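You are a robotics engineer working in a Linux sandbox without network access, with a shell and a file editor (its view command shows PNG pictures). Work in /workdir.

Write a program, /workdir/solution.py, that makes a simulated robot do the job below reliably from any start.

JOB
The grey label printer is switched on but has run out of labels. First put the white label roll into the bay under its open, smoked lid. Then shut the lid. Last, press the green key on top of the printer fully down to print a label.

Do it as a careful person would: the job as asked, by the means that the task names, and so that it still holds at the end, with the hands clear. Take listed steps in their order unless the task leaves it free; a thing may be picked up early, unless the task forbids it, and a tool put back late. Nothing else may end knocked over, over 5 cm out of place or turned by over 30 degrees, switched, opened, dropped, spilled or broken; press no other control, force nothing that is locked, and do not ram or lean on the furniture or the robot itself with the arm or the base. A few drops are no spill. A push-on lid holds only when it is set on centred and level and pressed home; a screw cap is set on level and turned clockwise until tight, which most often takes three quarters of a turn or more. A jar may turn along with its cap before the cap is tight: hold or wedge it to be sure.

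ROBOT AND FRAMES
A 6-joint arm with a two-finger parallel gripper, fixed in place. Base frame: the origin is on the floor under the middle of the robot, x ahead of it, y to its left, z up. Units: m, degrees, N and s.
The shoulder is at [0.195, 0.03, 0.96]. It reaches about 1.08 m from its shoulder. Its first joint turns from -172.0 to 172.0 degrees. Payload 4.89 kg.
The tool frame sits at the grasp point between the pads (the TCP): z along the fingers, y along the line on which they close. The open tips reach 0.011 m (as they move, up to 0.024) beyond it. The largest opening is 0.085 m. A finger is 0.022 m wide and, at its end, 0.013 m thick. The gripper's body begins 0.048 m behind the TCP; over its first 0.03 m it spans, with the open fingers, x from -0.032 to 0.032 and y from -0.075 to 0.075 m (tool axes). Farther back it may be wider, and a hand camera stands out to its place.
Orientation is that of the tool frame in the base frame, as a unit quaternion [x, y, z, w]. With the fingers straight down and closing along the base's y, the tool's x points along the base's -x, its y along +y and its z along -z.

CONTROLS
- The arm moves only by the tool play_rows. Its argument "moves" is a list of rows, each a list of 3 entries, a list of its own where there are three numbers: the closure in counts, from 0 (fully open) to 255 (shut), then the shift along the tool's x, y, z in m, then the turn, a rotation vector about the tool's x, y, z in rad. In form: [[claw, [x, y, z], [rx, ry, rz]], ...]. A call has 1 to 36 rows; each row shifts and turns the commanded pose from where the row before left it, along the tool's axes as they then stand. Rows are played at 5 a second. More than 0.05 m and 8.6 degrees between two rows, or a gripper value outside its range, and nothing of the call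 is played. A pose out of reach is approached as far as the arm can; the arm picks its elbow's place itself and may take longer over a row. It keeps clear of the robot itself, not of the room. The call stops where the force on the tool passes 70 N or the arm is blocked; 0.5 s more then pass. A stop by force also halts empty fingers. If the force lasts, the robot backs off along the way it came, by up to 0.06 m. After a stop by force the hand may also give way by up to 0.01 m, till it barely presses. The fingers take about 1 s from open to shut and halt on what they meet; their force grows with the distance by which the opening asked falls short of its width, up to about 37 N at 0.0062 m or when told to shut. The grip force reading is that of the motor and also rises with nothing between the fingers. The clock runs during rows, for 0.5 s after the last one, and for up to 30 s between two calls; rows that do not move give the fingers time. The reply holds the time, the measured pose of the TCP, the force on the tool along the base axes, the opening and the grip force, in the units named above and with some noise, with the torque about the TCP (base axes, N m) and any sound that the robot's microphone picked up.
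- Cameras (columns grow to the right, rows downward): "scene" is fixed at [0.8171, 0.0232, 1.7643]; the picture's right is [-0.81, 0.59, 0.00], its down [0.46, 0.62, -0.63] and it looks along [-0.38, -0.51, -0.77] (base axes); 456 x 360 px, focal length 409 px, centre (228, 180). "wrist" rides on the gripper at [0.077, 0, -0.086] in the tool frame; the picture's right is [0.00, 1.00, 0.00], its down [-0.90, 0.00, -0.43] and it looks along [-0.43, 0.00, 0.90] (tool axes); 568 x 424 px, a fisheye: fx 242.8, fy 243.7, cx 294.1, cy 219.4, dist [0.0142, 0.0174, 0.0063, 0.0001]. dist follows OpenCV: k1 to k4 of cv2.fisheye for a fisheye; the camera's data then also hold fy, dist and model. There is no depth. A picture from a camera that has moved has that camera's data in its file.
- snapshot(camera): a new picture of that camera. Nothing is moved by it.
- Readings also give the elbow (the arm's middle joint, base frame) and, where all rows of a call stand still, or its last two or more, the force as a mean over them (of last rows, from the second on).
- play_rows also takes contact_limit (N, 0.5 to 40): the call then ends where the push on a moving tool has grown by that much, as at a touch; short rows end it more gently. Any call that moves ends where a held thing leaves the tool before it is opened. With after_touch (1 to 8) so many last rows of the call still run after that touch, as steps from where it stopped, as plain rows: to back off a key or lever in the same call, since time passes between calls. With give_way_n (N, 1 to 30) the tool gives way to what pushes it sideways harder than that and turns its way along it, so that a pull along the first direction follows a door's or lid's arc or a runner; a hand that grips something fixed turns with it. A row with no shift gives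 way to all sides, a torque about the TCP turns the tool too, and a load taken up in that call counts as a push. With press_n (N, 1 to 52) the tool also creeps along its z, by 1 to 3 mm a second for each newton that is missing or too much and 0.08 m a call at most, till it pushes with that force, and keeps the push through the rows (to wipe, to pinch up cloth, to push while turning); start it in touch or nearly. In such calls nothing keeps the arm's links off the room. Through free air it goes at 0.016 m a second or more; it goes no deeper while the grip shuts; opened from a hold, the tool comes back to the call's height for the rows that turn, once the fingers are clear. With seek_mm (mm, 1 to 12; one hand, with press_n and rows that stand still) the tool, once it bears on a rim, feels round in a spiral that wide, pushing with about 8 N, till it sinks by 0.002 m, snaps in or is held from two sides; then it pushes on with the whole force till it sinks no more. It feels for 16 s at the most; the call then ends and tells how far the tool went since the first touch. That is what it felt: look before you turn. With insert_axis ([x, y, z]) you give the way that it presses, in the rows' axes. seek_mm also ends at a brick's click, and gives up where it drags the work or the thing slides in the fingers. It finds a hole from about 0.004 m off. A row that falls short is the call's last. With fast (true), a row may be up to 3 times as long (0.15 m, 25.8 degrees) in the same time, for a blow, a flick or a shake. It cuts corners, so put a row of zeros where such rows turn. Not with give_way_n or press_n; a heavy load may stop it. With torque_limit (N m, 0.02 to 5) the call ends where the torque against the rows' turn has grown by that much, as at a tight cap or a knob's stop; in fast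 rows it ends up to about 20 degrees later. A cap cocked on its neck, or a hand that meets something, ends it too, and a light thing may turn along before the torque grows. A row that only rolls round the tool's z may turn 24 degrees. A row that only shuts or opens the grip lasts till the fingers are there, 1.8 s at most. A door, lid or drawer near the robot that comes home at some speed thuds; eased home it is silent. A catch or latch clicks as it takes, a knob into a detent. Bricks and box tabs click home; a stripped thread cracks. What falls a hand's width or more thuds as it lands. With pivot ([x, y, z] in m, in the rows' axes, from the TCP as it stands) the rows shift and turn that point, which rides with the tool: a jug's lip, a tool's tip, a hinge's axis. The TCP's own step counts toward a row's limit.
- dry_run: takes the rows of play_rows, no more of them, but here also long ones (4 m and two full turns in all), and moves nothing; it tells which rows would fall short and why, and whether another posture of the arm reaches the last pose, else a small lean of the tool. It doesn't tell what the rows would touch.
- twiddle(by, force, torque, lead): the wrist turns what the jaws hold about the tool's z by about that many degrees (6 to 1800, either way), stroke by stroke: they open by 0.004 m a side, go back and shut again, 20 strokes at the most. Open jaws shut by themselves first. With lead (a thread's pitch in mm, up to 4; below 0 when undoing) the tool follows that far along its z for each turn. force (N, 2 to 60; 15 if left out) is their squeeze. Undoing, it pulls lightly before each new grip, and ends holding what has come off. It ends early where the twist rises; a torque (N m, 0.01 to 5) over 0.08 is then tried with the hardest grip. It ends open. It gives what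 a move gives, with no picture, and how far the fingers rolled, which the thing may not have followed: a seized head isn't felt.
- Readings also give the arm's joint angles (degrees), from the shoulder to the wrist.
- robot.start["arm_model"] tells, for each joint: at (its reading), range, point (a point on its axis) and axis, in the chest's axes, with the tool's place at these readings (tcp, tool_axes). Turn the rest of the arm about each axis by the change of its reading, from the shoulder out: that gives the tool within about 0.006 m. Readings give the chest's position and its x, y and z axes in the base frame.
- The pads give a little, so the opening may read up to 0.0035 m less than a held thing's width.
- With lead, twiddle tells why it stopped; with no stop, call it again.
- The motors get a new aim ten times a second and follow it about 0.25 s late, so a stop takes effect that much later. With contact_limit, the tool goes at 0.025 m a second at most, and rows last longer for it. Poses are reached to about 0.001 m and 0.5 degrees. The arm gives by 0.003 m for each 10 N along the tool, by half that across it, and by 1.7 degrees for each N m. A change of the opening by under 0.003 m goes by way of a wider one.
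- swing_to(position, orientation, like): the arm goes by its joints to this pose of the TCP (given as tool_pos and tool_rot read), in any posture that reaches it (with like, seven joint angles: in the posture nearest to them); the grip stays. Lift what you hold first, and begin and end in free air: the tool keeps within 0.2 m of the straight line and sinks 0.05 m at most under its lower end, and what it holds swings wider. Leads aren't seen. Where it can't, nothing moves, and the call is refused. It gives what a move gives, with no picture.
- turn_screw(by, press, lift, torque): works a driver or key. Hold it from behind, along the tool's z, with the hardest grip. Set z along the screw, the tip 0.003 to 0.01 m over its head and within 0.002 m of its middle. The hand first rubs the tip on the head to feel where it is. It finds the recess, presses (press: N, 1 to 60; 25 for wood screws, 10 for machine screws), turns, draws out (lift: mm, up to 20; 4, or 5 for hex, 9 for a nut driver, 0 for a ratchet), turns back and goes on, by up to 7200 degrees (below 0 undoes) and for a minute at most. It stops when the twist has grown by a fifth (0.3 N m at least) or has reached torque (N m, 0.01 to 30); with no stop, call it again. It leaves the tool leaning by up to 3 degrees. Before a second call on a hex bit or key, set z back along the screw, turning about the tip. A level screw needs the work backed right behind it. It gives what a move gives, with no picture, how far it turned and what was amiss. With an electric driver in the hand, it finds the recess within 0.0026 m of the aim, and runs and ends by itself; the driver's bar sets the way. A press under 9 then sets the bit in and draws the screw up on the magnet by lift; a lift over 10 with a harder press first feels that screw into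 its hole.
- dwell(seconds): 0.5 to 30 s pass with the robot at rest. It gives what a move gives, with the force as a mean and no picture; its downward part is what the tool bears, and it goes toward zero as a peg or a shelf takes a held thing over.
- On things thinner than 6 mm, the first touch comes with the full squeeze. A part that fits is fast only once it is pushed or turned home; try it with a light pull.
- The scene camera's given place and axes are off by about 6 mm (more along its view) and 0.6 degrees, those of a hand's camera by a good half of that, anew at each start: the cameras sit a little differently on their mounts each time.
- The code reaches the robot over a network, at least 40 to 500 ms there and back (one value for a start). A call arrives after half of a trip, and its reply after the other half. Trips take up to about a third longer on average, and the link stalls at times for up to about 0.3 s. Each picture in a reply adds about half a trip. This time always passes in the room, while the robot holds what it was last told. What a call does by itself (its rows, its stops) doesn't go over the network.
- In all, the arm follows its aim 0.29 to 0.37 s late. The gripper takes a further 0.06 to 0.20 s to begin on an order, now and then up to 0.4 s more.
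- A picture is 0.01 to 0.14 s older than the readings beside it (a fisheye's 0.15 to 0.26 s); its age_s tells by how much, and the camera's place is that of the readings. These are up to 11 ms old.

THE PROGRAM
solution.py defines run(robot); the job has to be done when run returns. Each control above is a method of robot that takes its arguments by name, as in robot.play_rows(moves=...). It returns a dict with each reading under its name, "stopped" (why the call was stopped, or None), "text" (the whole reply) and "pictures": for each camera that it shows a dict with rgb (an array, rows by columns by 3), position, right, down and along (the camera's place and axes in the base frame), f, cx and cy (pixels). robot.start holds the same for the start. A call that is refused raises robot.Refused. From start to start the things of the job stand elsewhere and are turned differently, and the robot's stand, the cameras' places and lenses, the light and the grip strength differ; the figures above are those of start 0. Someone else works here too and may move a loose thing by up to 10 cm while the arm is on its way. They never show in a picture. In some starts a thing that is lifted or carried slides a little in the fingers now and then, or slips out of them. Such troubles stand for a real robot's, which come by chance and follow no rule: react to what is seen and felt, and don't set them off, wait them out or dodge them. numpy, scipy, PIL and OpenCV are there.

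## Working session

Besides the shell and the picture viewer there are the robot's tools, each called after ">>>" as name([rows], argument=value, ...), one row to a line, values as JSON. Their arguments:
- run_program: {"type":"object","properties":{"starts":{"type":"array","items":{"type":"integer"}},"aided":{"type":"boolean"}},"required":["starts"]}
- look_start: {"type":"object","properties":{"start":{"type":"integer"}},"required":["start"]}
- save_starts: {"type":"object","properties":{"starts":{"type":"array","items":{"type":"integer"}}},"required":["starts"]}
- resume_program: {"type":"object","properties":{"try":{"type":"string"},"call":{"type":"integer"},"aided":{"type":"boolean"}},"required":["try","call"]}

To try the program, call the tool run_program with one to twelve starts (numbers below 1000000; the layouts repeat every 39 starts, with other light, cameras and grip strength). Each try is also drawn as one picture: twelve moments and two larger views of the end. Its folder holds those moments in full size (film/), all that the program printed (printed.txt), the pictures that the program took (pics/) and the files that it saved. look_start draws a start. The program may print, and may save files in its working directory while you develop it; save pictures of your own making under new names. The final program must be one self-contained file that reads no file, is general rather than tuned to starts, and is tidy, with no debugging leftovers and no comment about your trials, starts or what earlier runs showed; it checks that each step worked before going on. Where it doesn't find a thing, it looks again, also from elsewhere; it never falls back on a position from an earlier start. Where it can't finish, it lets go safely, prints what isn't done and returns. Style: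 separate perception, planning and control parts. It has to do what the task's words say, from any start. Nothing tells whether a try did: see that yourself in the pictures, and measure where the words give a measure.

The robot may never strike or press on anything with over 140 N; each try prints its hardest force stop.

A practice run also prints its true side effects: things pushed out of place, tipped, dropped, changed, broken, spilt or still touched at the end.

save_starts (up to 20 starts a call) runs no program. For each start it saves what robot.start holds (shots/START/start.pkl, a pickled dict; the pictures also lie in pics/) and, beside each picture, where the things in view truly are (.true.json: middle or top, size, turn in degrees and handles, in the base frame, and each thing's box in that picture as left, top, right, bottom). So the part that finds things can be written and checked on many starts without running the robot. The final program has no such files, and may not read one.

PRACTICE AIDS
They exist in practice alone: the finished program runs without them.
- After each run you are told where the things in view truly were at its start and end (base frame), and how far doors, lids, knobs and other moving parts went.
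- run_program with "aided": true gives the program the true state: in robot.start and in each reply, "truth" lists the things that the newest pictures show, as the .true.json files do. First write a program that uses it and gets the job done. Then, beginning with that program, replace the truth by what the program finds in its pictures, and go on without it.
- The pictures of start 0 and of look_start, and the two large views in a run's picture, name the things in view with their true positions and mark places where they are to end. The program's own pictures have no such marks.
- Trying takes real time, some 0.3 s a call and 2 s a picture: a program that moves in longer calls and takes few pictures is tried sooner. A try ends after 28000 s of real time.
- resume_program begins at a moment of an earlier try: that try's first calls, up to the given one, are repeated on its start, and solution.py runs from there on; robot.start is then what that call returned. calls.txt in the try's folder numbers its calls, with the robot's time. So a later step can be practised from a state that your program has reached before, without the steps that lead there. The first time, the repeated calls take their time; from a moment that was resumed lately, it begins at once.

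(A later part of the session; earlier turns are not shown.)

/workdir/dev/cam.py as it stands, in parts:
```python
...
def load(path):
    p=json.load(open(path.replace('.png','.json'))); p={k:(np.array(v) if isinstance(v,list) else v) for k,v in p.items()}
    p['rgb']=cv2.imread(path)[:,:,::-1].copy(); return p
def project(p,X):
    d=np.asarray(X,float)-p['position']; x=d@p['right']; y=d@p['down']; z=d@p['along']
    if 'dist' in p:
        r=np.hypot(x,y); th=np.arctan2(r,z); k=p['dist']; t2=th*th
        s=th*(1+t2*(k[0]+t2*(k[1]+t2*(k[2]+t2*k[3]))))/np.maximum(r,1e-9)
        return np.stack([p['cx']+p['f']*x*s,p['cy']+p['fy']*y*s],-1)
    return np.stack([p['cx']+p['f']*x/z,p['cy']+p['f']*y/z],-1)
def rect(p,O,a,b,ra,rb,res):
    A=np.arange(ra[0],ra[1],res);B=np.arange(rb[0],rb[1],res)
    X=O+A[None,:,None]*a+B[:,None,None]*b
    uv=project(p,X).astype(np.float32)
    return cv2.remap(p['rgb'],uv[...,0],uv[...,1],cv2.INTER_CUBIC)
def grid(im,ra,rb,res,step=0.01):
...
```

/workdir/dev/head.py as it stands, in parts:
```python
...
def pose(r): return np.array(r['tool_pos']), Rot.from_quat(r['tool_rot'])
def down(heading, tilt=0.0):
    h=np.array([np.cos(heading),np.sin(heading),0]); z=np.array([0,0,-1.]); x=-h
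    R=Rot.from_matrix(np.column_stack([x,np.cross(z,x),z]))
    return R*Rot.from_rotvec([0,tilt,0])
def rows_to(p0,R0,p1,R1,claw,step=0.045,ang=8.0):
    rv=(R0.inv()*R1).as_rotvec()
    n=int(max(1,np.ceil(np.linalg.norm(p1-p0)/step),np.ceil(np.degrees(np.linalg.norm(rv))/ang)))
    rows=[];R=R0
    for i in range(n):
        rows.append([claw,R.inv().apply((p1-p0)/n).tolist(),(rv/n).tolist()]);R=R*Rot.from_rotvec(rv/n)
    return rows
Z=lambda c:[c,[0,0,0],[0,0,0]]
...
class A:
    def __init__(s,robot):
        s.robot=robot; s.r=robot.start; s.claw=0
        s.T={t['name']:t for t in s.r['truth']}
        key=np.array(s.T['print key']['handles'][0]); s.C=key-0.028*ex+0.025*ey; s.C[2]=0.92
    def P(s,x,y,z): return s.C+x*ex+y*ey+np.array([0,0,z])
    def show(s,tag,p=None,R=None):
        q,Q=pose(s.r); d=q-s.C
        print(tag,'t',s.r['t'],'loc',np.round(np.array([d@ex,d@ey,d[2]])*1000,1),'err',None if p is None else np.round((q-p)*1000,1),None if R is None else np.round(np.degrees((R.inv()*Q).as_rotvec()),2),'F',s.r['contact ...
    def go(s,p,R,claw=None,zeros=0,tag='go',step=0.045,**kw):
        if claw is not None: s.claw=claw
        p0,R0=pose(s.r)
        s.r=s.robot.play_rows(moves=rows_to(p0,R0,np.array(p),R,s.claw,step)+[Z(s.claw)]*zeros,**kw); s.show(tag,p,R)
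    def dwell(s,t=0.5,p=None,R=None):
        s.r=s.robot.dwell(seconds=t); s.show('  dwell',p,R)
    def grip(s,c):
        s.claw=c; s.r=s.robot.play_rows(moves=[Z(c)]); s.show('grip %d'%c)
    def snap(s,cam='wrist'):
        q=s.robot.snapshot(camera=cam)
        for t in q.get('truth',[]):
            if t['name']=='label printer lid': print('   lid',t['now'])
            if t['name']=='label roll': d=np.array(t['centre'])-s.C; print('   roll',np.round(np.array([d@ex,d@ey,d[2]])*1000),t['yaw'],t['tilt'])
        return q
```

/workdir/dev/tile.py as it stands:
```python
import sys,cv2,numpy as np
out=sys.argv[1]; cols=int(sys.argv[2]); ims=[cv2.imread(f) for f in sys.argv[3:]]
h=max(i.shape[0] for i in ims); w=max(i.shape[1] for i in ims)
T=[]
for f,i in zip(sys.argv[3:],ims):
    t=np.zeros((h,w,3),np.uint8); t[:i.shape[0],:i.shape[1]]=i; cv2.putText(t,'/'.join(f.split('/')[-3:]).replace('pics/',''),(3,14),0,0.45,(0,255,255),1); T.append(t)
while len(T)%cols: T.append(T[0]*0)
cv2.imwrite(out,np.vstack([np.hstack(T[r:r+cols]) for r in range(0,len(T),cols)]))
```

```bash
cd /workdir; python3 - <<'E'
s=open('dev/head.py').read()
s=s.replace("s.claw=0\n","s.claw=0; s.cp,s.cR=pose(s.r)\n")
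s=s.replace("p0,R0=pose(s.r)\n        s.r=s.robot.play_rows(moves=rows_to(p0,R0,np.array(p),R,s.claw,step)+[Z(s.claw)]*zeros,**kw); s.show(tag,p,R)",
"""p0,R0=s.cp,s.cR; p=np.array(p)
        s.r=s.robot.play_rows(moves=rows_to(p0,R0,p,R,s.claw,step)+[Z(s.claw)]*zeros,**kw); s.show(tag,p,R)
        s.cp,s.cR=p,R
        if s.r['stopped']:
            d=p-p0; f=np.clip((pose(s.r)[0]-p0)@d/(d@d),0,1); s.cp=p0+f*d; s.cR=R0*Rot.from_rotvec(f*(R0.inv()*R).as_rotvec())""")
s=s.replace("""            if t['name']=='label roll'""","""            if t['name']=='roll bay': d=np.array(t['top'])-s.C; print('   bay',np.round(np.array([d@ex,d@ey,d[2]])*1000),t['yaw'])
            if t['name']=='label roll'""")
open('dev/head.py','w').write(s)
E
cat dev/head.py - > solution.py <<'E'
def run(robot):
    a=A(robot); P=a.P; R=down(H)
    rng=np.random.default_rng(0)
    for i in range(10):
        a.go(P(0,0,0.3)+rng.uniform(-0.06,0.06,3),R)
    p=P(0,0,0.3)
    a.r=robot.swing_to(position=p.tolist(),orientation=R.as_quat().tolist()); a.show('swing',p,R); a.cp=p
    for k in range(8): a.go(P(0.0004*k,0,0.3),R,tag='tiny')
    for k in range(8): a.go(P(0.0004*(7-k),0,0.3),R,tag='tiny')
    roll=np.array(a.T['label roll']['centre']); ry=np.radians(a.T['label roll']['yaw'])
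    h=ry+np.pi/2; h=(h-H+np.pi/2)%np.pi-np.pi/2+H
    a.go(roll+[0,0,0.15],down(h))
    g=roll.copy(); g[2]=0.971-0.015+0.022
    a.go(g,down(h)); a.snap()
    a.grip(255); a.snap()
    a.go(g+[0,0,0.12],down(h)); a.dwell(1); a.snap()
    a.go(P(0,0.03,0.19),R); a.snap()
    a.go(P(0,0.05,0.15),R); a.snap()
    a.go(P(0,0.05,0.11),R,step=0.01,contact_limit=4); a.snap(); a.snap('scene')
    a.go(P(0,0.05,0.06),R,step=0.005,contact_limit=4); a.dwell(); a.snap(); a.snap('scene')
    a.grip(122); a.dwell(); a.snap()
    a.go(P(0,0.05,0.11),R,step=0.005,contact_limit=4); a.snap(); a.snap('scene')
    a.go(P(0,0.05,0.15),R); a.grip(0); a.snap(); a.snap('scene')
E
```

```text
(no output)
```

>>> run_program(starts=[12], aided=true)

```text
start 12: the program ran to its end; ended at 61 s after 56 calls; force stops 0; side effects: none; picture: runs/007_start12/film.png
truly, at the start (base frame, m): label roll middle [0.6, -0.109, 0.945], turned 73.0 degrees; roll bay top [0.484, -0.484, 0.932], turned -135.0 degrees; label printer lid middle [0.523, -0.523, 1.048], turned to 95.0 degrees (shut 0.0, open 105.0); print key middle [0.412, -0.451, 1.0], slid to -0.0 (shut 0.0, open 0.002); label printer switch middle [0.446, -0.417, 1.004], slid to 0.012 (shut 0.0, open 0.012)
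truly, at the end (base frame, m): label roll middle [0.486, -0.487, 0.957], turned 43.0 degrees; roll bay top [0.484, -0.484, 0.932], turned -135.0 degrees; label printer lid middle [0.523, -0.523, 1.048], turned to 95.0 degrees (shut 0.0, open 105.0); print key middle [0.411, -0.451, 1.0], slid to -0.0 (shut 0.0, open 0.002); label printer switch middle [0.445, -0.417, 1.004], slid to 0.012 (shut 0.0, open 0.012); label printer middle [0.449, -0.449, 0.959], turned -135.0 degrees; square sticky note pack middle [0.521, -0.65, 0.925], turned -102.0 degrees; square sticky note pack middle [0.425, -0.733, 0.925], turned -156.0 degrees; barcode reader middle [0.76, -0.414, 0.961], turned -135.0 degrees; barcode reader switch middle [0.74, -0.325, 0.962], slid to 0.0 (shut 0.0, open 0.012); square sticky note pack middle [0.566, -0.785, 0.925], turned -131.0 degrees; small sticky note pack middle [0.274, -0.776, 0.925], turned -130.0 degrees; square sticky note pack middle [0.351, -0.833, 0.925], turned -118.0 degrees; pen stand middle [0.747, -0.749, 1.032], turned -135.0 degrees; rubber stamp middle [0.87, -0.587, 0.959], turned -135.0 degrees; large sticky note pack middle [0.61, -0.889, 0.925], turned -145.0 degrees
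truly, parts that move: label printer lid turns from 0 (shut) to 105 (open) degrees: 95 at the start, 95 to 95 on the way, 95 at the end; print key slides from 0 (shut) to 2 (open) mm: -0 at the start, -0 to -0 on the way, -0 at the end; label printer switch slides from 0 (shut) to 12 (open) mm: 12 at the start, 12 to 12 on the way, 12 at the end; barcode reader switch slides from 0 (shut) to 12 (open) mm: 0 at the start, 0 to 0 on the way, 0 at the end; kitchen scale tare button slides from 0 (shut) to 2 (open) mm: -0 at the start, -0 to -0 on the way, -0 at the end; top drawer unit drawer slides from 0 (shut) to 445 (open) mm: 0 at the start, 0 to 0 on the way, 0 at the end
-131.  145.] 73.0 0
   bay [ 0. 49. 12.] -135.0
   lid 95.0
go t 44.2 loc [ -2.1  30.9 189. ] err [ 2.1  0.9 -1. ] [ 0.17 -0.19 -0.08] F [0.0, -0.9, -0.6] None M [0.03, -0.03, 0.02] gap 0.043 31.7 None []
   roll [ -2.  33. 157.] 45.0 0
   bay [ 0. 49. 12.] -135.0
   lid 95.0
go t 45.5 loc [  0.6  51.4 149.1] err [ 0.6 -1.5 -0.9] [ 0.17 -0.19 -0.08] F [-0.3, 0.2, -0.9] None M [0.03, 0.01, -0.01] gap 0.043 31.6 None []
   roll [  0.  53. 117.] 45.0 0
   bay [ 0. 49. 12.] -135.0
   lid 95.0
go t 48.1 loc [  1.   49.2 108.7] err [-1.2 -0.2 -1.3] [ 0.17 -0.19 -0.08] F [-0.6, 0.3, -0.7] None M [-0.02, 0.0, 0.0] gap 0.043 31.5 None []
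   roll [ 1. 51. 77.] 45.0 0
   bay [ 0. 49. 12.] -135.0
   lid 95.0
   roll [ 1. 51. 77.] 45.0 0
   bay [ 0. 49. 12.] -135.0
   lid 95.0
go t 50.8 loc [ 0.2 50.3 81.8] err [ 0.1 -0.4 21.8] [ 0.11 -0.04 -0.08] F [0.2, 1.0, -2.6] None M [0.01, 0.02, 0.03] gap 0.043 31.1 stopped in row 8: the force on the tool changed by as much as was asked; the commanded pose now lies on the row's line, as far along as the tool got [('stopped in row 8', "the force on the tool changed by as much as was asked; the commanded pose now lies on the row's line, as far along as the tool got")]
  dwell t 52.0 loc [ 0.4 50.2 82.9] err None None F [-0.7, -0.1, -0.9] [-0.15, -0.24, -0.67] M [-0.02, -0.02, 0.02] gap 0.043 31.8 None []
   roll [ 0. 52. 51.] 45.0 0
   bay [ 0. 49. 12.] -135.0
   lid 95.0
   roll [ 0. 52. 51.] 45.0 0
   lid 95.0
grip 122 t 54.0 loc [ 0.5 50.  84.1] err None None F [-0.4, -0.3, 4.8] [-0.19, 0.37, 2.22] M [-0.1, 0.07, 0.0] gap 0.0444 0.1 None []
  dwell t 55.2 loc [ 0.5 50.  84.2] err None None F [-0.4, 0.3, 4.3] [-0.12, 0.21, 4.23] M [-0.09, 0.04, 0.01] gap 0.0444 0.3 None []
   roll [ 2. 52. 39.] 46.0 3
   bay [ 0. 49. 12.] -135.0
   lid 95.0
go t 57.4 loc [  0.1  49.5 111.7] err [-0.4  0.2  1.7] [ 0.06 -0.15 -0.08] F [-0.3, -0.4, -0.8] None M [0.02, 0.02, -0.04] gap 0.0444 0.0 None []
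   roll [ 1. 53. 37.] 43.0 0
   bay [ 0. 49. 12.] -135.0
   lid 95.0
   roll [ 1. 53. 37.] 43.0 0
   bay [ 0. 49. 12.] -135.0
   lid 95.0
go t 58.8 loc [  1.1  46.9 152.6] err [-2.9  1.4  2.6] [ 0.17 -0.19 -0.08] F [-0.6, 0.5, 0.1] None M [-0.03, 0.01, 0.0] gap 0.0444 0.1 None []
grip 0 t 60.4 loc [  1.1  47.  152.5] err None None F [-0.5, -0.6, 0.3] [0.2, -0.16, -0.1] M [-0.02, -0.02, 0.0] gap 0.0852 0.0 None []
   roll [ 1. 53. 37.] 43.0 0
   bay [ 0. 49. 12.] -135.0
   lid 95.0
   roll [ 1. 53. 37.] 43.0 0
   bay [ 0. 49. 12.] -135.0
   lid 95.0
```

```bash
cd /workdir; d=$(ls -d runs/* | tail -1); cut -c1-230 $d/printed.txt; python3 dev/tile.py dev/t.png 3 $(ls $d/pics/*wrist.png | sed -n '2,11p' | sed '4d')
```

```text
go t 2.8 loc [  6.1  29.6 249.4] err [0.2 2.4 4.5] [-0.12  0.3   0.03] F [-0.3, 0.1, -0.3] None M [0.02, 0.0, 0.0] gap 0.0854 0.1 None []
go t 4.4 loc [ 13.2 -65.7 350.4] err [ 2.2 -0.5  0.9] [ 0.02 -0.26  0.03] F [-0.3, -0.4, 0.5] None M [-0.05, -0.03, -0.01] gap 0.0854 0.0 None []
go t 5.5 loc [-30.6 -11.2 306.5] err [0.9 2.  1.3] [0.04 0.11 0.03] F [0.9, -0.5, -0.3] None M [0.03, 0.02, 0.0] gap 0.0854 0.1 None []
go t 6.7 loc [-64.1   9.9 241.6] err [0.1 0.5 1.3] [0.04 0.11 0.03] F [0.4, 0.3, -0.1] None M [0.03, 0.0, 0.04] gap 0.0854 0.1 None []
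go t 8.1 loc [ 13.2  67.8 324.1] err [-4.3 -1.4 -3.5] [-0.11  0.04  0.03] F [-0.3, -0.3, 0.2] None M [0.0, 0.01, 0.0] gap 0.0854 0.1 None []
go t 9.5 loc [ -2.3 -59.4 303.3] err [-1.5 -0.  -1.7] [ 0.02 -0.26  0.03] F [-0.1, 0.6, -0.2] None M [-0.03, -0.04, -0.02] gap 0.0854 0.1 None []
go t 10.7 loc [ 23.1 -13.  242.7] err [-1.5  2.2 -0.7] [-0.17  0.19  0.03] F [-0.5, 0.0, 0.2] None M [0.0, -0.01, 0.02] gap 0.0854 0.0 None []
go t 11.9 loc [ 19.7 -48.6 319.1] err [-3.2  0.   1.4] [-0.04 -0.11  0.03] F [0.7, 0.4, 0.5] None M [-0.02, 0.0, -0.01] gap 0.0854 0.1 None []
go t 13.1 loc [  2.   20.  363.6] err [-1.1 -1.6  3.9] [0.04 0.11 0.03] F [0.1, -0.4, 0.0] None M [-0.01, 0.04, -0.01] gap 0.0854 0.0 None []
go t 14.3 loc [-56.5  25.3 322.2] err [ 0.1 -0.2  4.1] [0.04 0.11 0.03] F [-0.5, -0.1, 0.6] None M [0.03, -0.01, 0.01] gap 0.0854 0.1 None []
swing t 15.5 loc [  0.6  -0.1 300.1] err [-0.5 -0.3  0.1] [-0.15 -0.06  0.03] F [-0.2, 0.0, 0.3] None M [0.01, 0.01, 0.0] gap 0.0854 0.0 None []
tiny t 16.5 loc [  0.3  -0.1 300.1] err [-0.3 -0.1  0.1] [0.   0.   0.03] F [-0.8, 0.9, 0.3] [0.06, -0.11, 0.09] M [0.01, 0.03, 0.05] gap 0.0854 0.1 None []
tiny t 17.5 loc [  0.3  -0.1 300.1] err [0.  0.2 0.1] [0.   0.   0.03] F [-0.8, -0.7, 0.9] None M [0.0, 0.04, 0.0] gap 0.0854 0.0 None []
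tiny t 18.5 loc [  1.3  -0.1 300.2] err [-0.4 -0.3  0.2] [0.   0.   0.03] F [0.2, -0.4, 0.2] None M [0.0, 0.02, -0.02] gap 0.0854 0.0 None []
tiny t 19.5 loc [  1.2   1.1 300.2] err [ 0.8 -0.8  0.2] [0.   0.   0.03] F [-0.3, 0.6, -0.3] None M [0.01, 0.0, 0.01] gap 0.0854 0.1 None []
tiny t 20.4 loc [  1.2  -0.2 300.1] err [0.2 0.4 0.1] [0.   0.   0.03] F [-0.3, -0.4, 0.2] None M [-0.01, -0.01, 0.0] gap 0.0854 0.0 None []
tiny t 21.4 loc [  2.3   0.  300.3] err [-0.2 -0.2  0.3] [0.   0.   0.03] F [-0.9, 0.2, 0.7] None M [-0.01, 0.04, -0.04] gap 0.0854 0.0 None []
tiny t 22.4 loc [  2.3   0.  300.3] err [0.1 0.1 0.3] [0.   0.   0.03] F [0.0, 0.0, 0.3] None M [-0.01, -0.04, 0.02] gap 0.0854 0.0 None []
tiny t 23.4 loc [  3.1   0.  300.2] err [-0.2 -0.2  0.2] [0.   0.   0.03] F [0.2, -0.4, 0.2] None M [-0.01, 0.0, 0.01] gap 0.0854 0.0 None []
tiny t 24.4 loc [  3.1   0.  300.2] err [-0.2 -0.2  0.2] [0.   0.   0.03] F [0.6, -1.1, -0.3] [-0.19, 0.17, 0.03] M [0.01, -0.02, -0.01] gap 0.0854 0.1 None []
tiny t 25.4 loc [  3.1   0.  300.2] err [-0.5 -0.5  0.2] [0.   0.   0.03] F [-0.3, -0.4, 0.2] None M [0.0, 0.04, -0.01] gap 0.0854 0.1 None []
tiny t 26.4 loc [  2.3  -0.  300.1] err [-0.3 -0.2  0.1] [0.   0.   0.03] F [0.6, 0.4, 0.1] None M [0.0, 0.01, -0.02] gap 0.0854 0.0 None []
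tiny t 27.4 loc [  2.4   0.  300.1] err [-0.5 -0.6  0.1] [0.   0.   0.03] F [0.2, 0.1, 0.0] None M [0.03, 0.02, 0.01] gap 0.0854 0.1 None []
tiny t 28.4 loc [  1.3   0.  300.4] err [-0.  -0.1  0.4] [0.   0.   0.03] F [0.1, -0.3, 0.4] None M [0.02, -0.01, 0.02] gap 0.0854 0.1 None []
tiny t 29.4 loc [  1.3   0.  300.4] err [-0.3 -0.4  0.4] [0.   0.   0.03] F [0.2, 0.5, 0.5] None M [0.02, -0.02, 0.0] gap 0.0854 0.1 None []
tiny t 30.4 loc [  0.2  -0.  300.1] err [0.1 0.2 0.1] [0.   0.   0.03] F [-0.4, -0.4, -0.6] None M [-0.01, 0.01, 0.0] gap 0.0854 0.1 None []
tiny t 31.3 loc [  0.1  -0.1 300.1] err [-0.2 -0.   0.1] [0.   0.   0.03] F [-0.1, 0.1, -0.3] None M [0.01, -0.01, -0.02] gap 0.0854 0.0 None []
go t 34.1 loc [-345.1 -134.2  174.2] err [-1.4 -0.9 -0.8] [ 0.13  0.1  -0.09] F [-0.7, -0.2, 0.3] None M [-0.02, 0.04, 0.01] gap 0.0854 0.1 None []
go t 35.5 loc [-346.6 -135.4   56.9] err [-1.2  0.9 -1.1] [ 0.15  0.21 -0.2 ] F [0.7, 0.1, 0.7] None M [-0.03, -0.03, 0.02] gap 0.0854 0.1 None []
   roll [-347. -134.   25.] 73.0 0
   bay [ 0. 49. 12.] -135.0
   lid 95.0
grip 255 t 38.2 loc [-346.5 -135.3   57.3] err None None F [0.5, -0.7, 0.0] [0.23, -0.1, -0.07] M [0.0, 0.01, 0.02] gap 0.043 31.5 None []
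   roll [-347. -133.   25.] 73.0 0
   bay [ 0. 49. 12.] -135.0
   lid 95.0
go t 39.8 loc [-344.6 -133.3  177.1] err [-1.1 -1.9 -0.9] [ 0.13  0.1  -0.2 ] F [-0.5, -0.5, -1.5] None M [-0.02, 0.02, 0.0] gap 0.043 31.6 None []
  dwell t 41.4 loc [-344.4 -133.4  177. ] err None None F [-0.7, -0.1, -0.2] [-0.1, -0.03, -0.57] M [-0.04, 0.0, 0.06] gap 0.043 31.5 None []
   roll [-345. -131.  145.] 73.0 0
   bay [ 0. 49. 12.] -135.0
   lid 95.0
go t 44.2 loc [ -2.1  30.9 189. ] err [ 2.1  0.9 -1. ] [ 0.17 -0.19 -0.08] F [0.0, -0.9, -0.6] None M [0.03, -0.03, 0.02] gap 0.043 31.7 None []
   roll [ -2.  33. 157.] 45.0 0
   bay [ 0. 49. 12.] -135.0
   lid 95.0
go t 45.5 loc [  0.6  51.4 149.1] err [ 0.6 -1.5 -0.9] [ 0.17 -0.19 -0.08] F [-0.3, 0.2, -0.9] None M [0.03, 0.01, -0.01] gap 0.043 31.6 None []
   roll [  0.  53. 117.] 45.0 0
   bay [ 0. 49. 12.] -135.0
   lid 95.0
go t 48.1 loc [  1.   49.2 108.7] err [-1.2 -0.2 -1.3] [ 0.17 -0.19 -0.08] F [-0.6, 0.3, -0.7] None M [-0.02, 0.0, 0.0] gap 0.043 31.5 None []
   roll [ 1. 51. 77.] 45.0 0
   bay [ 0. 49. 12.] -135.0
   lid 95.0
   roll [ 1. 51. 77.] 45.0 0
   bay [ 0. 49. 12.] -135.0
   lid 95.0
go t 50.8 loc [ 0.2 50.3 81.8] err [ 0.1 -0.4 21.8] [ 0.11 -0.04 -0.08] F [0.2, 1.0, -2.6] None M [0.01, 0.02, 0.03] gap 0.043 31.1 stopped in row 8: the force on the tool changed by as much as was asked; the commanded pose now li
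  dwell t 52.0 loc [ 0.4 50.2 82.9] err None None F [-0.7, -0.1, -0.9] [-0.15, -0.24, -0.67] M [-0.02, -0.02, 0.02] gap 0.043 31.8 None []
   roll [ 0. 52. 51.] 45.0 0
   bay [ 0. 49. 12.] -135.0
   lid 95.0
   roll [ 0. 52. 51.] 45.0 0
   lid 95.0
grip 122 t 54.0 loc [ 0.5 50.  84.1] err None None F [-0.4, -0.3, 4.8] [-0.19, 0.37, 2.22] M [-0.1, 0.07, 0.0] gap 0.0444 0.1 None []
  dwell t 55.2 loc [ 0.5 50.  84.2] err None None F [-0.4, 0.3, 4.3] [-0.12, 0.21, 4.23] M [-0.09, 0.04, 0.01] gap 0.0444 0.3 None []
   roll [ 2. 52. 39.] 46.0 3
   bay [ 0. 49. 12.] -135.0
   lid 95.0
go t 57.4 loc [  0.1  49.5 111.7] err [-0.4  0.2  1.7] [ 0.06 -0.15 -0.08] F [-0.3, -0.4, -0.8] None M [0.02, 0.02, -0.04] gap 0.0444 0.0 None []
   roll [ 1. 53. 37.] 43.0 0
   bay [ 0. 49. 12.] -135.0
   lid 95.0
   roll [ 1. 53. 37.] 43.0 0
   bay [ 0. 49. 12.] -135.0
   lid 95.0
go t 58.8 loc [  1.1  46.9 152.6] err [-2.9  1.4  2.6] [ 0.17 -0.19 -0.08] F [-0.6, 0.5, 0.1] None M [-0.03, 0.01, 0.0] gap 0.0444 0.1 None []
grip 0 t 60.4 loc [  1.1  47.  152.5] err None None F [-0.5, -0.6, 0.3] [0.2, -0.16, -0.1] M [-0.02, -0.02, 0.0] gap 0.0852 0.0 None []
   roll [ 1. 53. 37.] 43.0 0
   bay [ 0. 49. 12.] -135.0
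   lid 95.0
   roll [ 1. 53. 37.] 43.0 0
   bay [ 0. 49. 12.] -135.0
   lid 95.0
```

View /workdir/dev/t.png

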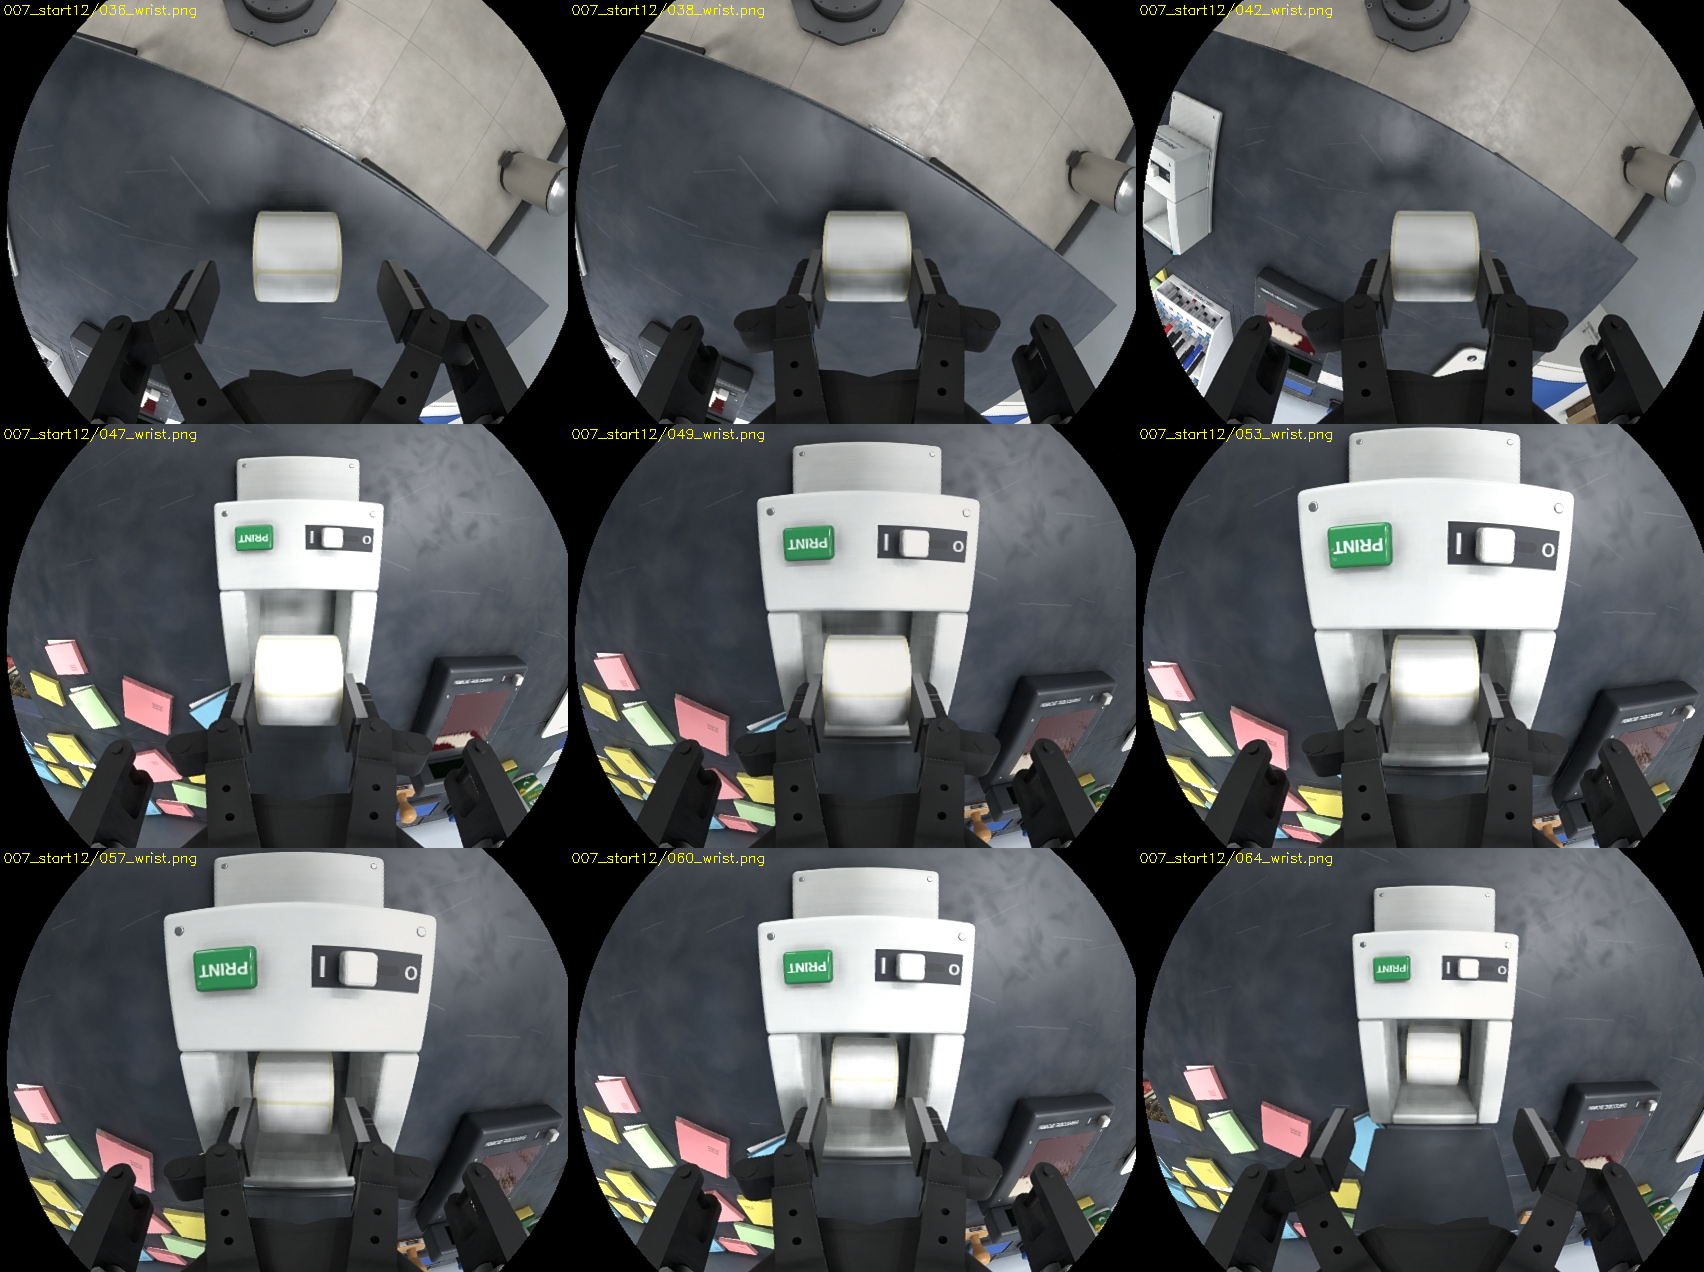

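```bash
cd /workdir; cat > dev/lay.py <<'E'
import json,numpy as np,cv2
ex=np.array([-1,-1,0])/2**.5; ey=np.array([1,-1,0])/2**.5
im=np.full((900,1300,3),255,np.uint8)
px=lambda x,y:(int(200-x*1500),int(400+y*1500))
def poly(pts,c): cv2.polylines(im,[np.array([px(*p) for p in pts])],True,c,1)
poly([(-.055,-.1),(.055,-.1),(.055,.1),(-.055,.1)],(0,0,0)); poly([(-.053,-.048),(.053,-.048),(.053,.115),(-.053,.115)],(0,0,0))
poly([(-.245-.07,.196-.1),(-.245+.07,.196-.1),(-.245+.07,.196+.1),(-.245-.07,.196+.1)],(0,0,255))
for i in range(39):
    T={}
    for c in ('scene','wrist'):
        for t in json.load(open(f'shots/{i}/pics/000_{c}.true.json'))['things']: T.setdefault(t['name'],t)
    C=np.array(T['print key']['handles'][0])-0.028*ex+0.025*ey
    d=np.array(T['label roll']['centre'])-C; a=np.radians(T['label roll']['yaw']+135)
    x,y=d@ex,d@ey
    print(i,np.round(C[:2],3),round(x*1000),round(y*1000),round(np.degrees(a))%180, T['label printer lid']['axis'])
    u=np.array([np.cos(a),np.sin(a)]);v=np.array([-u[1],u[0]]);c=np.array([x,y])
    poly([c+u*.0215*s+v*.0255*t for s,t in((1,1),(1,-1),(-1,-1),(-1,1))],(0,128,0)); cv2.line(im,px(*(c-u*.07)),px(*(c+u*.07)),(255,0,0)); cv2.putText(im,str(i),px(x,y),0,0.5,(0,0,0))
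cv2.imwrite('dev/t.png',im)
a=[cv2.resize(cv2.imread(f)[y:y+h,x:x+w],None,fx=s,fy=s,interpolation=cv2.INTER_CUBIC) for f,x,y,w,h,s in [('shots/12/pics/000_scene.png',290,210,100,140,5),('shots/26/pics/000_scene.png',290,220,100,140,5),('shots/35/pics/000_scene.png',220,220,100,140,5),('shots/14/pics/000_scene.png',270,40,200,280,2.5)]]
cv2.imwrite('dev/t2.png',np.clip((np.hstack(a)/255.)**0.6*255,0,255).astype(np.uint8))
E
python3 dev/lay.py; ls runs/006_start12/film runs/006_start12/pics
```

```text
0 [ 0.484 -0.555] -355 51 152 [0.71, 0.71, 0.0]
1 [ 0.484 -0.555] -306 13 42 [0.71, 0.71, 0.0]
2 [ 0.413 -0.484] -165 -125 71 [0.71, 0.71, 0.0]
3 [ 0.449 -0.52 ] -120 -99 150 [0.71, 0.71, 0.0]
4 [ 0.413 -0.484] -341 -22 140 [0.71, 0.71, 0.0]
5 [ 0.413 -0.555] -281 -145 5 [0.71, 0.71, 0.0]
6 [ 0.519 -0.52 ] -204 30 139 [0.71, 0.71, 0.0]
7 [ 0.413 -0.484] -17 -150 105 [0.71, 0.71, 0.0]
8 [ 0.413 -0.555] -395 61 86 [0.71, 0.71, 0.0]
9 [ 0.484 -0.484] -295 -26 82 [0.71, 0.71, 0.0]
10 [ 0.413 -0.555] -311 -31 136 [0.71, 0.71, 0.0]
11 [ 0.484 -0.484] -183 -92 79 [0.71, 0.71, 0.0]
12 [ 0.449 -0.449] -347 -134 28 [0.71, 0.71, 0.0]
13 [ 0.413 -0.484] -250 -150 147 [0.71, 0.71, 0.0]
14 [ 0.413 -0.484] -173 34 35 [0.71, 0.71, 0.0]
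15 [ 0.413 -0.484] -334 -166 124 [0.71, 0.71, 0.0]
16 [ 0.413 -0.484] -355 5 86 [0.71, 0.71, 0.0]
17 [ 0.449 -0.59 ] -171 23 99 [0.71, 0.71, 0.0]
18 [ 0.449 -0.449] -347 -89 49 [0.71, 0.71, 0.0]
19 [ 0.413 -0.555] -101 168 122 [0.71, 0.71, 0.0]
20 [ 0.484 -0.484] -249 -171 79 [0.71, 0.71, 0.0]
21 [ 0.449 -0.449] -246 -159 120 [0.71, 0.71, 0.0]
22 [ 0.449 -0.449] -376 -106 152 [0.71, 0.71, 0.0]
23 [ 0.413 -0.555] -229 40 68 [0.71, 0.71, 0.0]
24 [ 0.519 -0.52 ] -277 -99 36 [0.71, 0.71, 0.0]
25 [ 0.378 -0.52 ] -125 164 139 [0.71, 0.71, 0.0]
26 [ 0.413 -0.484] -384 -55 154 [0.71, 0.71, 0.0]
27 [ 0.413 -0.484] -140 0 70 [0.71, 0.71, 0.0]
28 [ 0.413 -0.484] -145 -12 148 [0.71, 0.71, 0.0]
29 [ 0.484 -0.555] -101 164 28 [0.71, 0.71, 0.0]
30 [ 0.484 -0.555] -178 -19 8 [0.71, 0.71, 0.0]
31 [ 0.484 -0.555] -361 -121 79 [0.71, 0.71, 0.0]
32 [ 0.449 -0.52 ] -380 -152 143 [0.71, 0.71, 0.0]
33 [ 0.378 -0.52 ] -432 5 109 [0.71, 0.71, 0.0]
34 [ 0.378 -0.52 ] -111 -75 50 [0.71, 0.71, 0.0]
35 [ 0.413 -0.555] -218 -137 67 [0.71, 0.71, 0.0]
36 [ 0.413 -0.555] -171 -9 138 [0.71, 0.71, 0.0]
37 [ 0.413 -0.555] -430 -82 6 [0.71, 0.71, 0.0]
38 [ 0.484 -0.555] -125 158 117 [0.71, 0.71, 0.0]
runs/006_start12/film:
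00_0s.png
01_12s.png
02_23s.png
03_35s.png
04_47s.png
05_59s.png
06_66s.png
07_73s.png
08_79s.png
09_86s.png
10_92s.png
11_97s.png

runs/006_start12/pics:
000_scene.json
000_scene.png
000_wrist.json
000_wrist.png
060_wrist.json
060_wrist.png
062_wrist.json
062_wrist.png
063_scene.json
063_scene.png
066_scene.json
066_scene.png
069_scene.json
069_scene.png
072_scene.json
072_scene.png
075_scene.json
075_scene.png
078_scene.json
078_scene.png
081_scene.json
081_scene.png
084_scene.json
084_scene.png
087_scene.json
087_scene.png
088_wrist.json
088_wrist.png
```

View /workdir/dev/t.png

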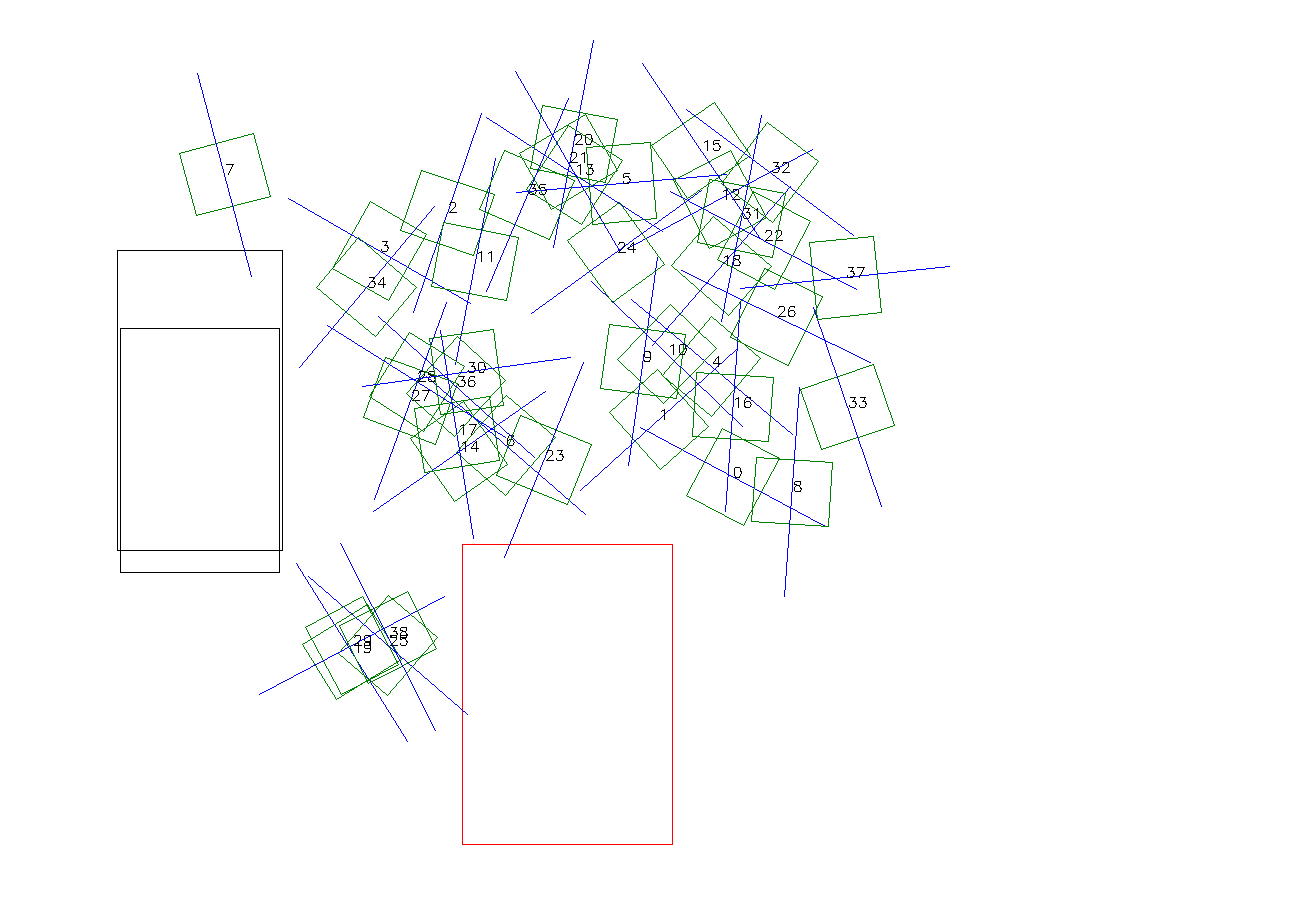

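View /workdir/dev/t2.png

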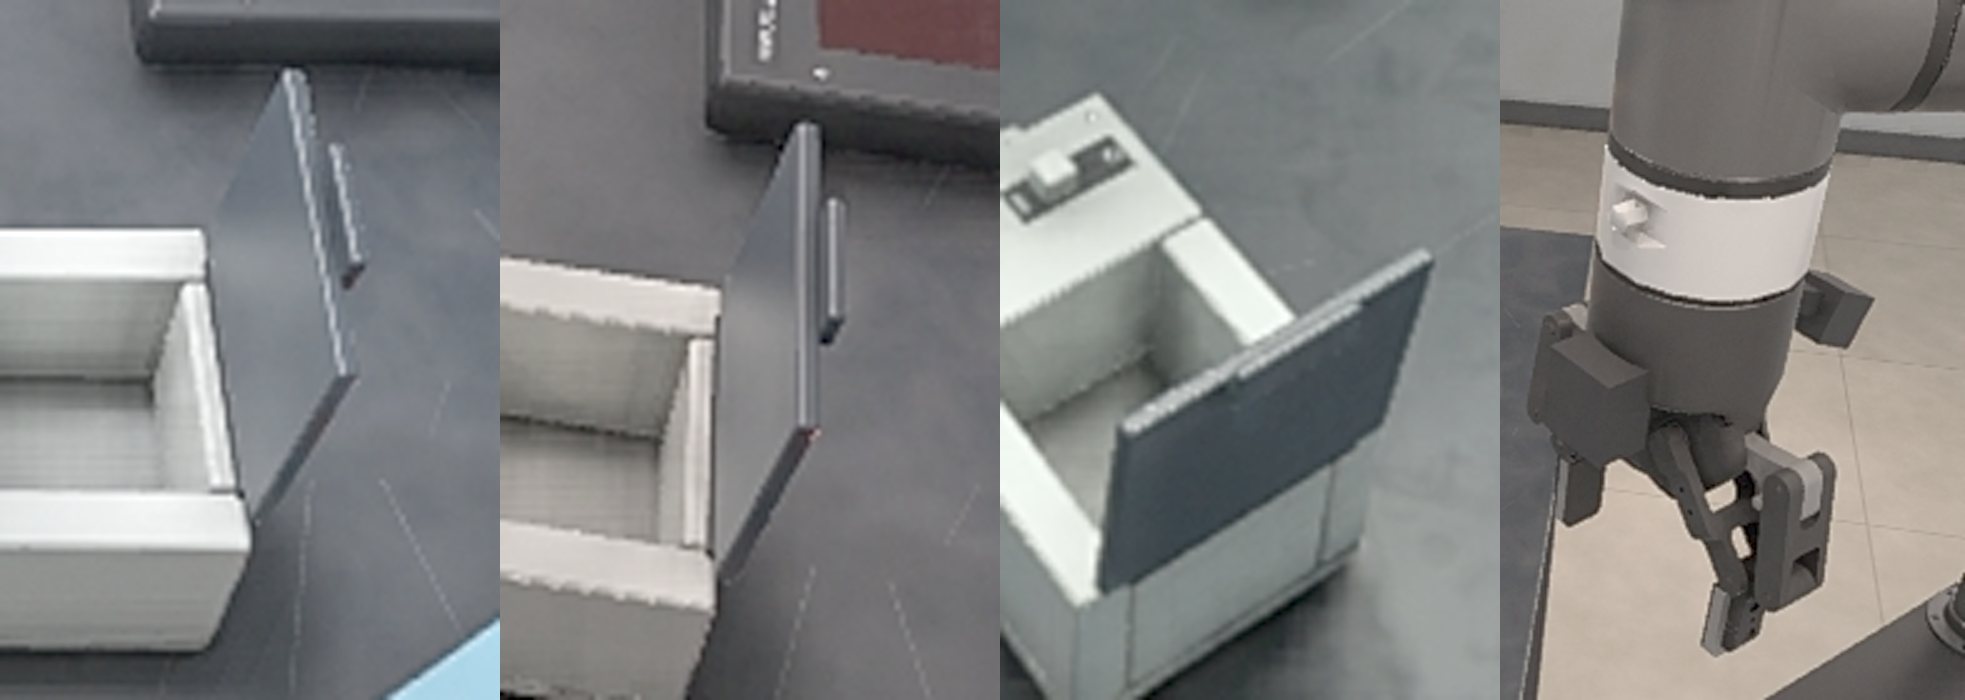

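View /workdir/runs/007_start12/film.png

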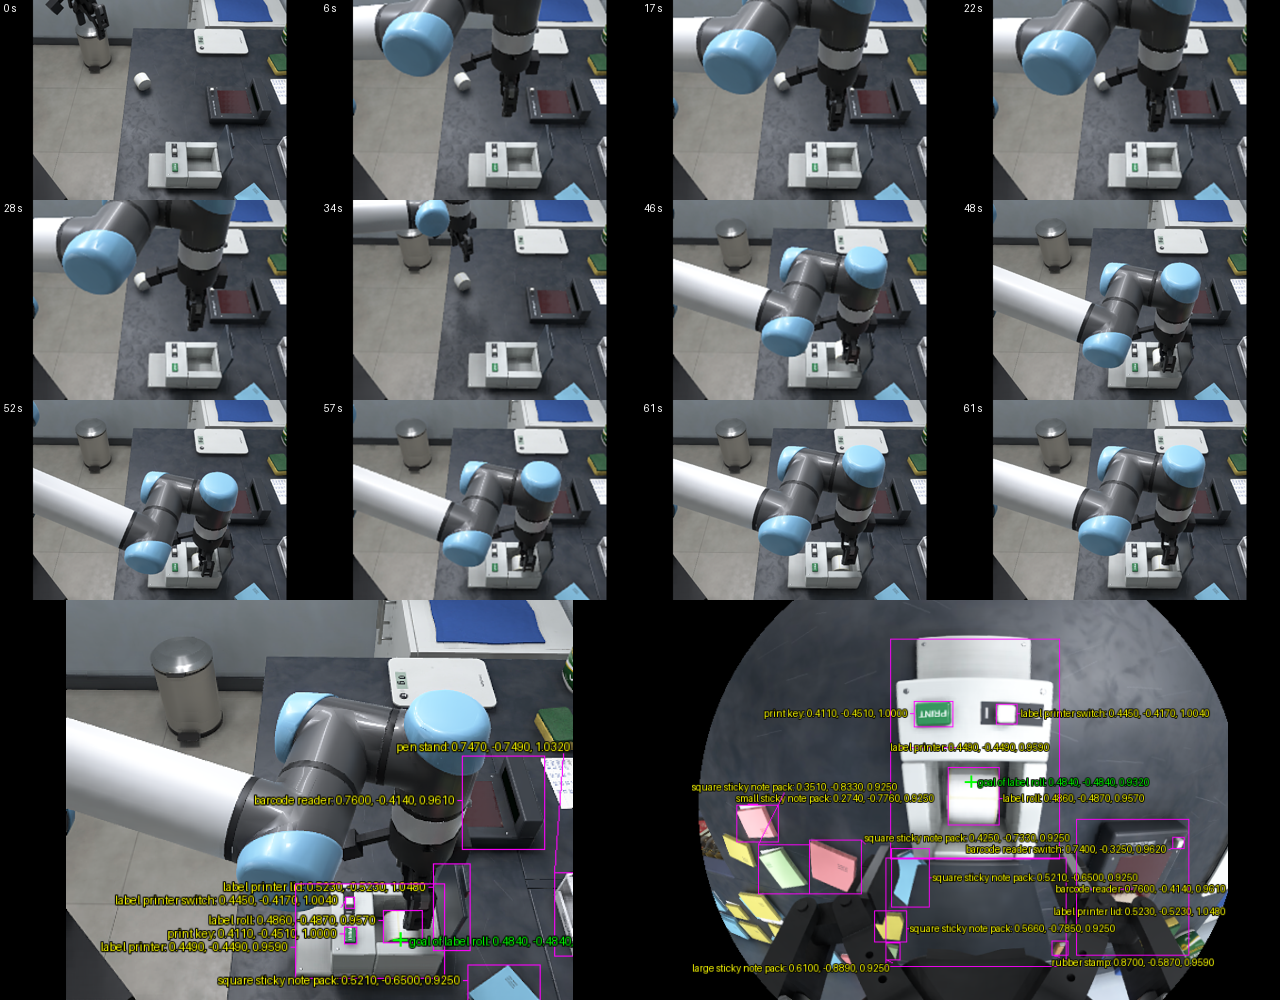

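```bash
cd /workdir; cat > dev/hand.py <<'E'
import sys; sys.path.insert(0,'dev')
from cam import *
from scipy.spatial.transform import Rotation as Rot
out=[]
L=[]
for i in range(39):
    s=pickle.load(open(f'shots/{i}/start.pkl','rb')); p=s['pictures']['scene']; t=np.array(s['tool_pos']); R=Rot.from_quat(s['tool_rot']).as_matrix()
    v=(p['position']-t)@R; v/=np.linalg.norm(v); uv=project(p,t+R@[0,0,-0.15])
    print(i,np.round(v,2),uv.round()) if uv[1]>0 else 0
for i,ax in ((13,0),(28,0),(14,0),(30,0),(4,1),(6,1)):
    s=pickle.load(open(f'shots/{i}/start.pkl','rb')); p=s['pictures']['scene']; t=np.array(s['tool_pos']); R=Rot.from_quat(s['tool_rot']).as_matrix()
    ra=(-0.14,0.16);rb=(-0.22,0.04)
    im=rect(p,t,R[:,ax],R[:,2],ra,rb,0.0005); im=((im/255.)**0.6*255).astype(np.uint8)
    out.append(grid(im,ra,rb,0.0005,0.02))
cv2.imwrite('dev/t.png',np.vstack([np.hstack(out[:3]),np.hstack(out[3:])])[:,:,::-1])
E
python3 dev/hand.py
```

```text
0 [-0.63  0.48 -0.61] [342.  18.]
1 [ 0.51 -0.25 -0.82] [ 40. 131.]
3 [-0.74  0.27 -0.62] [431. 100.]
4 [-0.69 -0.36 -0.63] [274.  11.]
6 [-0.78  0.35 -0.51] [350.  10.]
7 [-0.59  0.37 -0.72] [324.  21.]
9 [-0.52  0.77 -0.37] [363.  21.]
13 [ 0.54 -0.77 -0.34] [134.  11.]
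14 [-0.56  0.49 -0.67] [355. 147.]
17 [-0.56 -0.52 -0.65] [447.  44.]
19 [-0.9   0.22 -0.37] [435.  23.]
24 [-0.73 -0.1  -0.68] [449.  82.]
25 [ 0.28 -0.61 -0.74] [18. 46.]
28 [ 0.59 -0.71 -0.39] [161.  22.]
30 [-0.26  0.89 -0.37] [329.  51.]
33 [-0.7   0.63 -0.34] [295.  29.]
36 [-0.65  0.57 -0.5 ] [413.   5.]
37 [-0.04 -0.66 -0.75] [-21.  39.]
```

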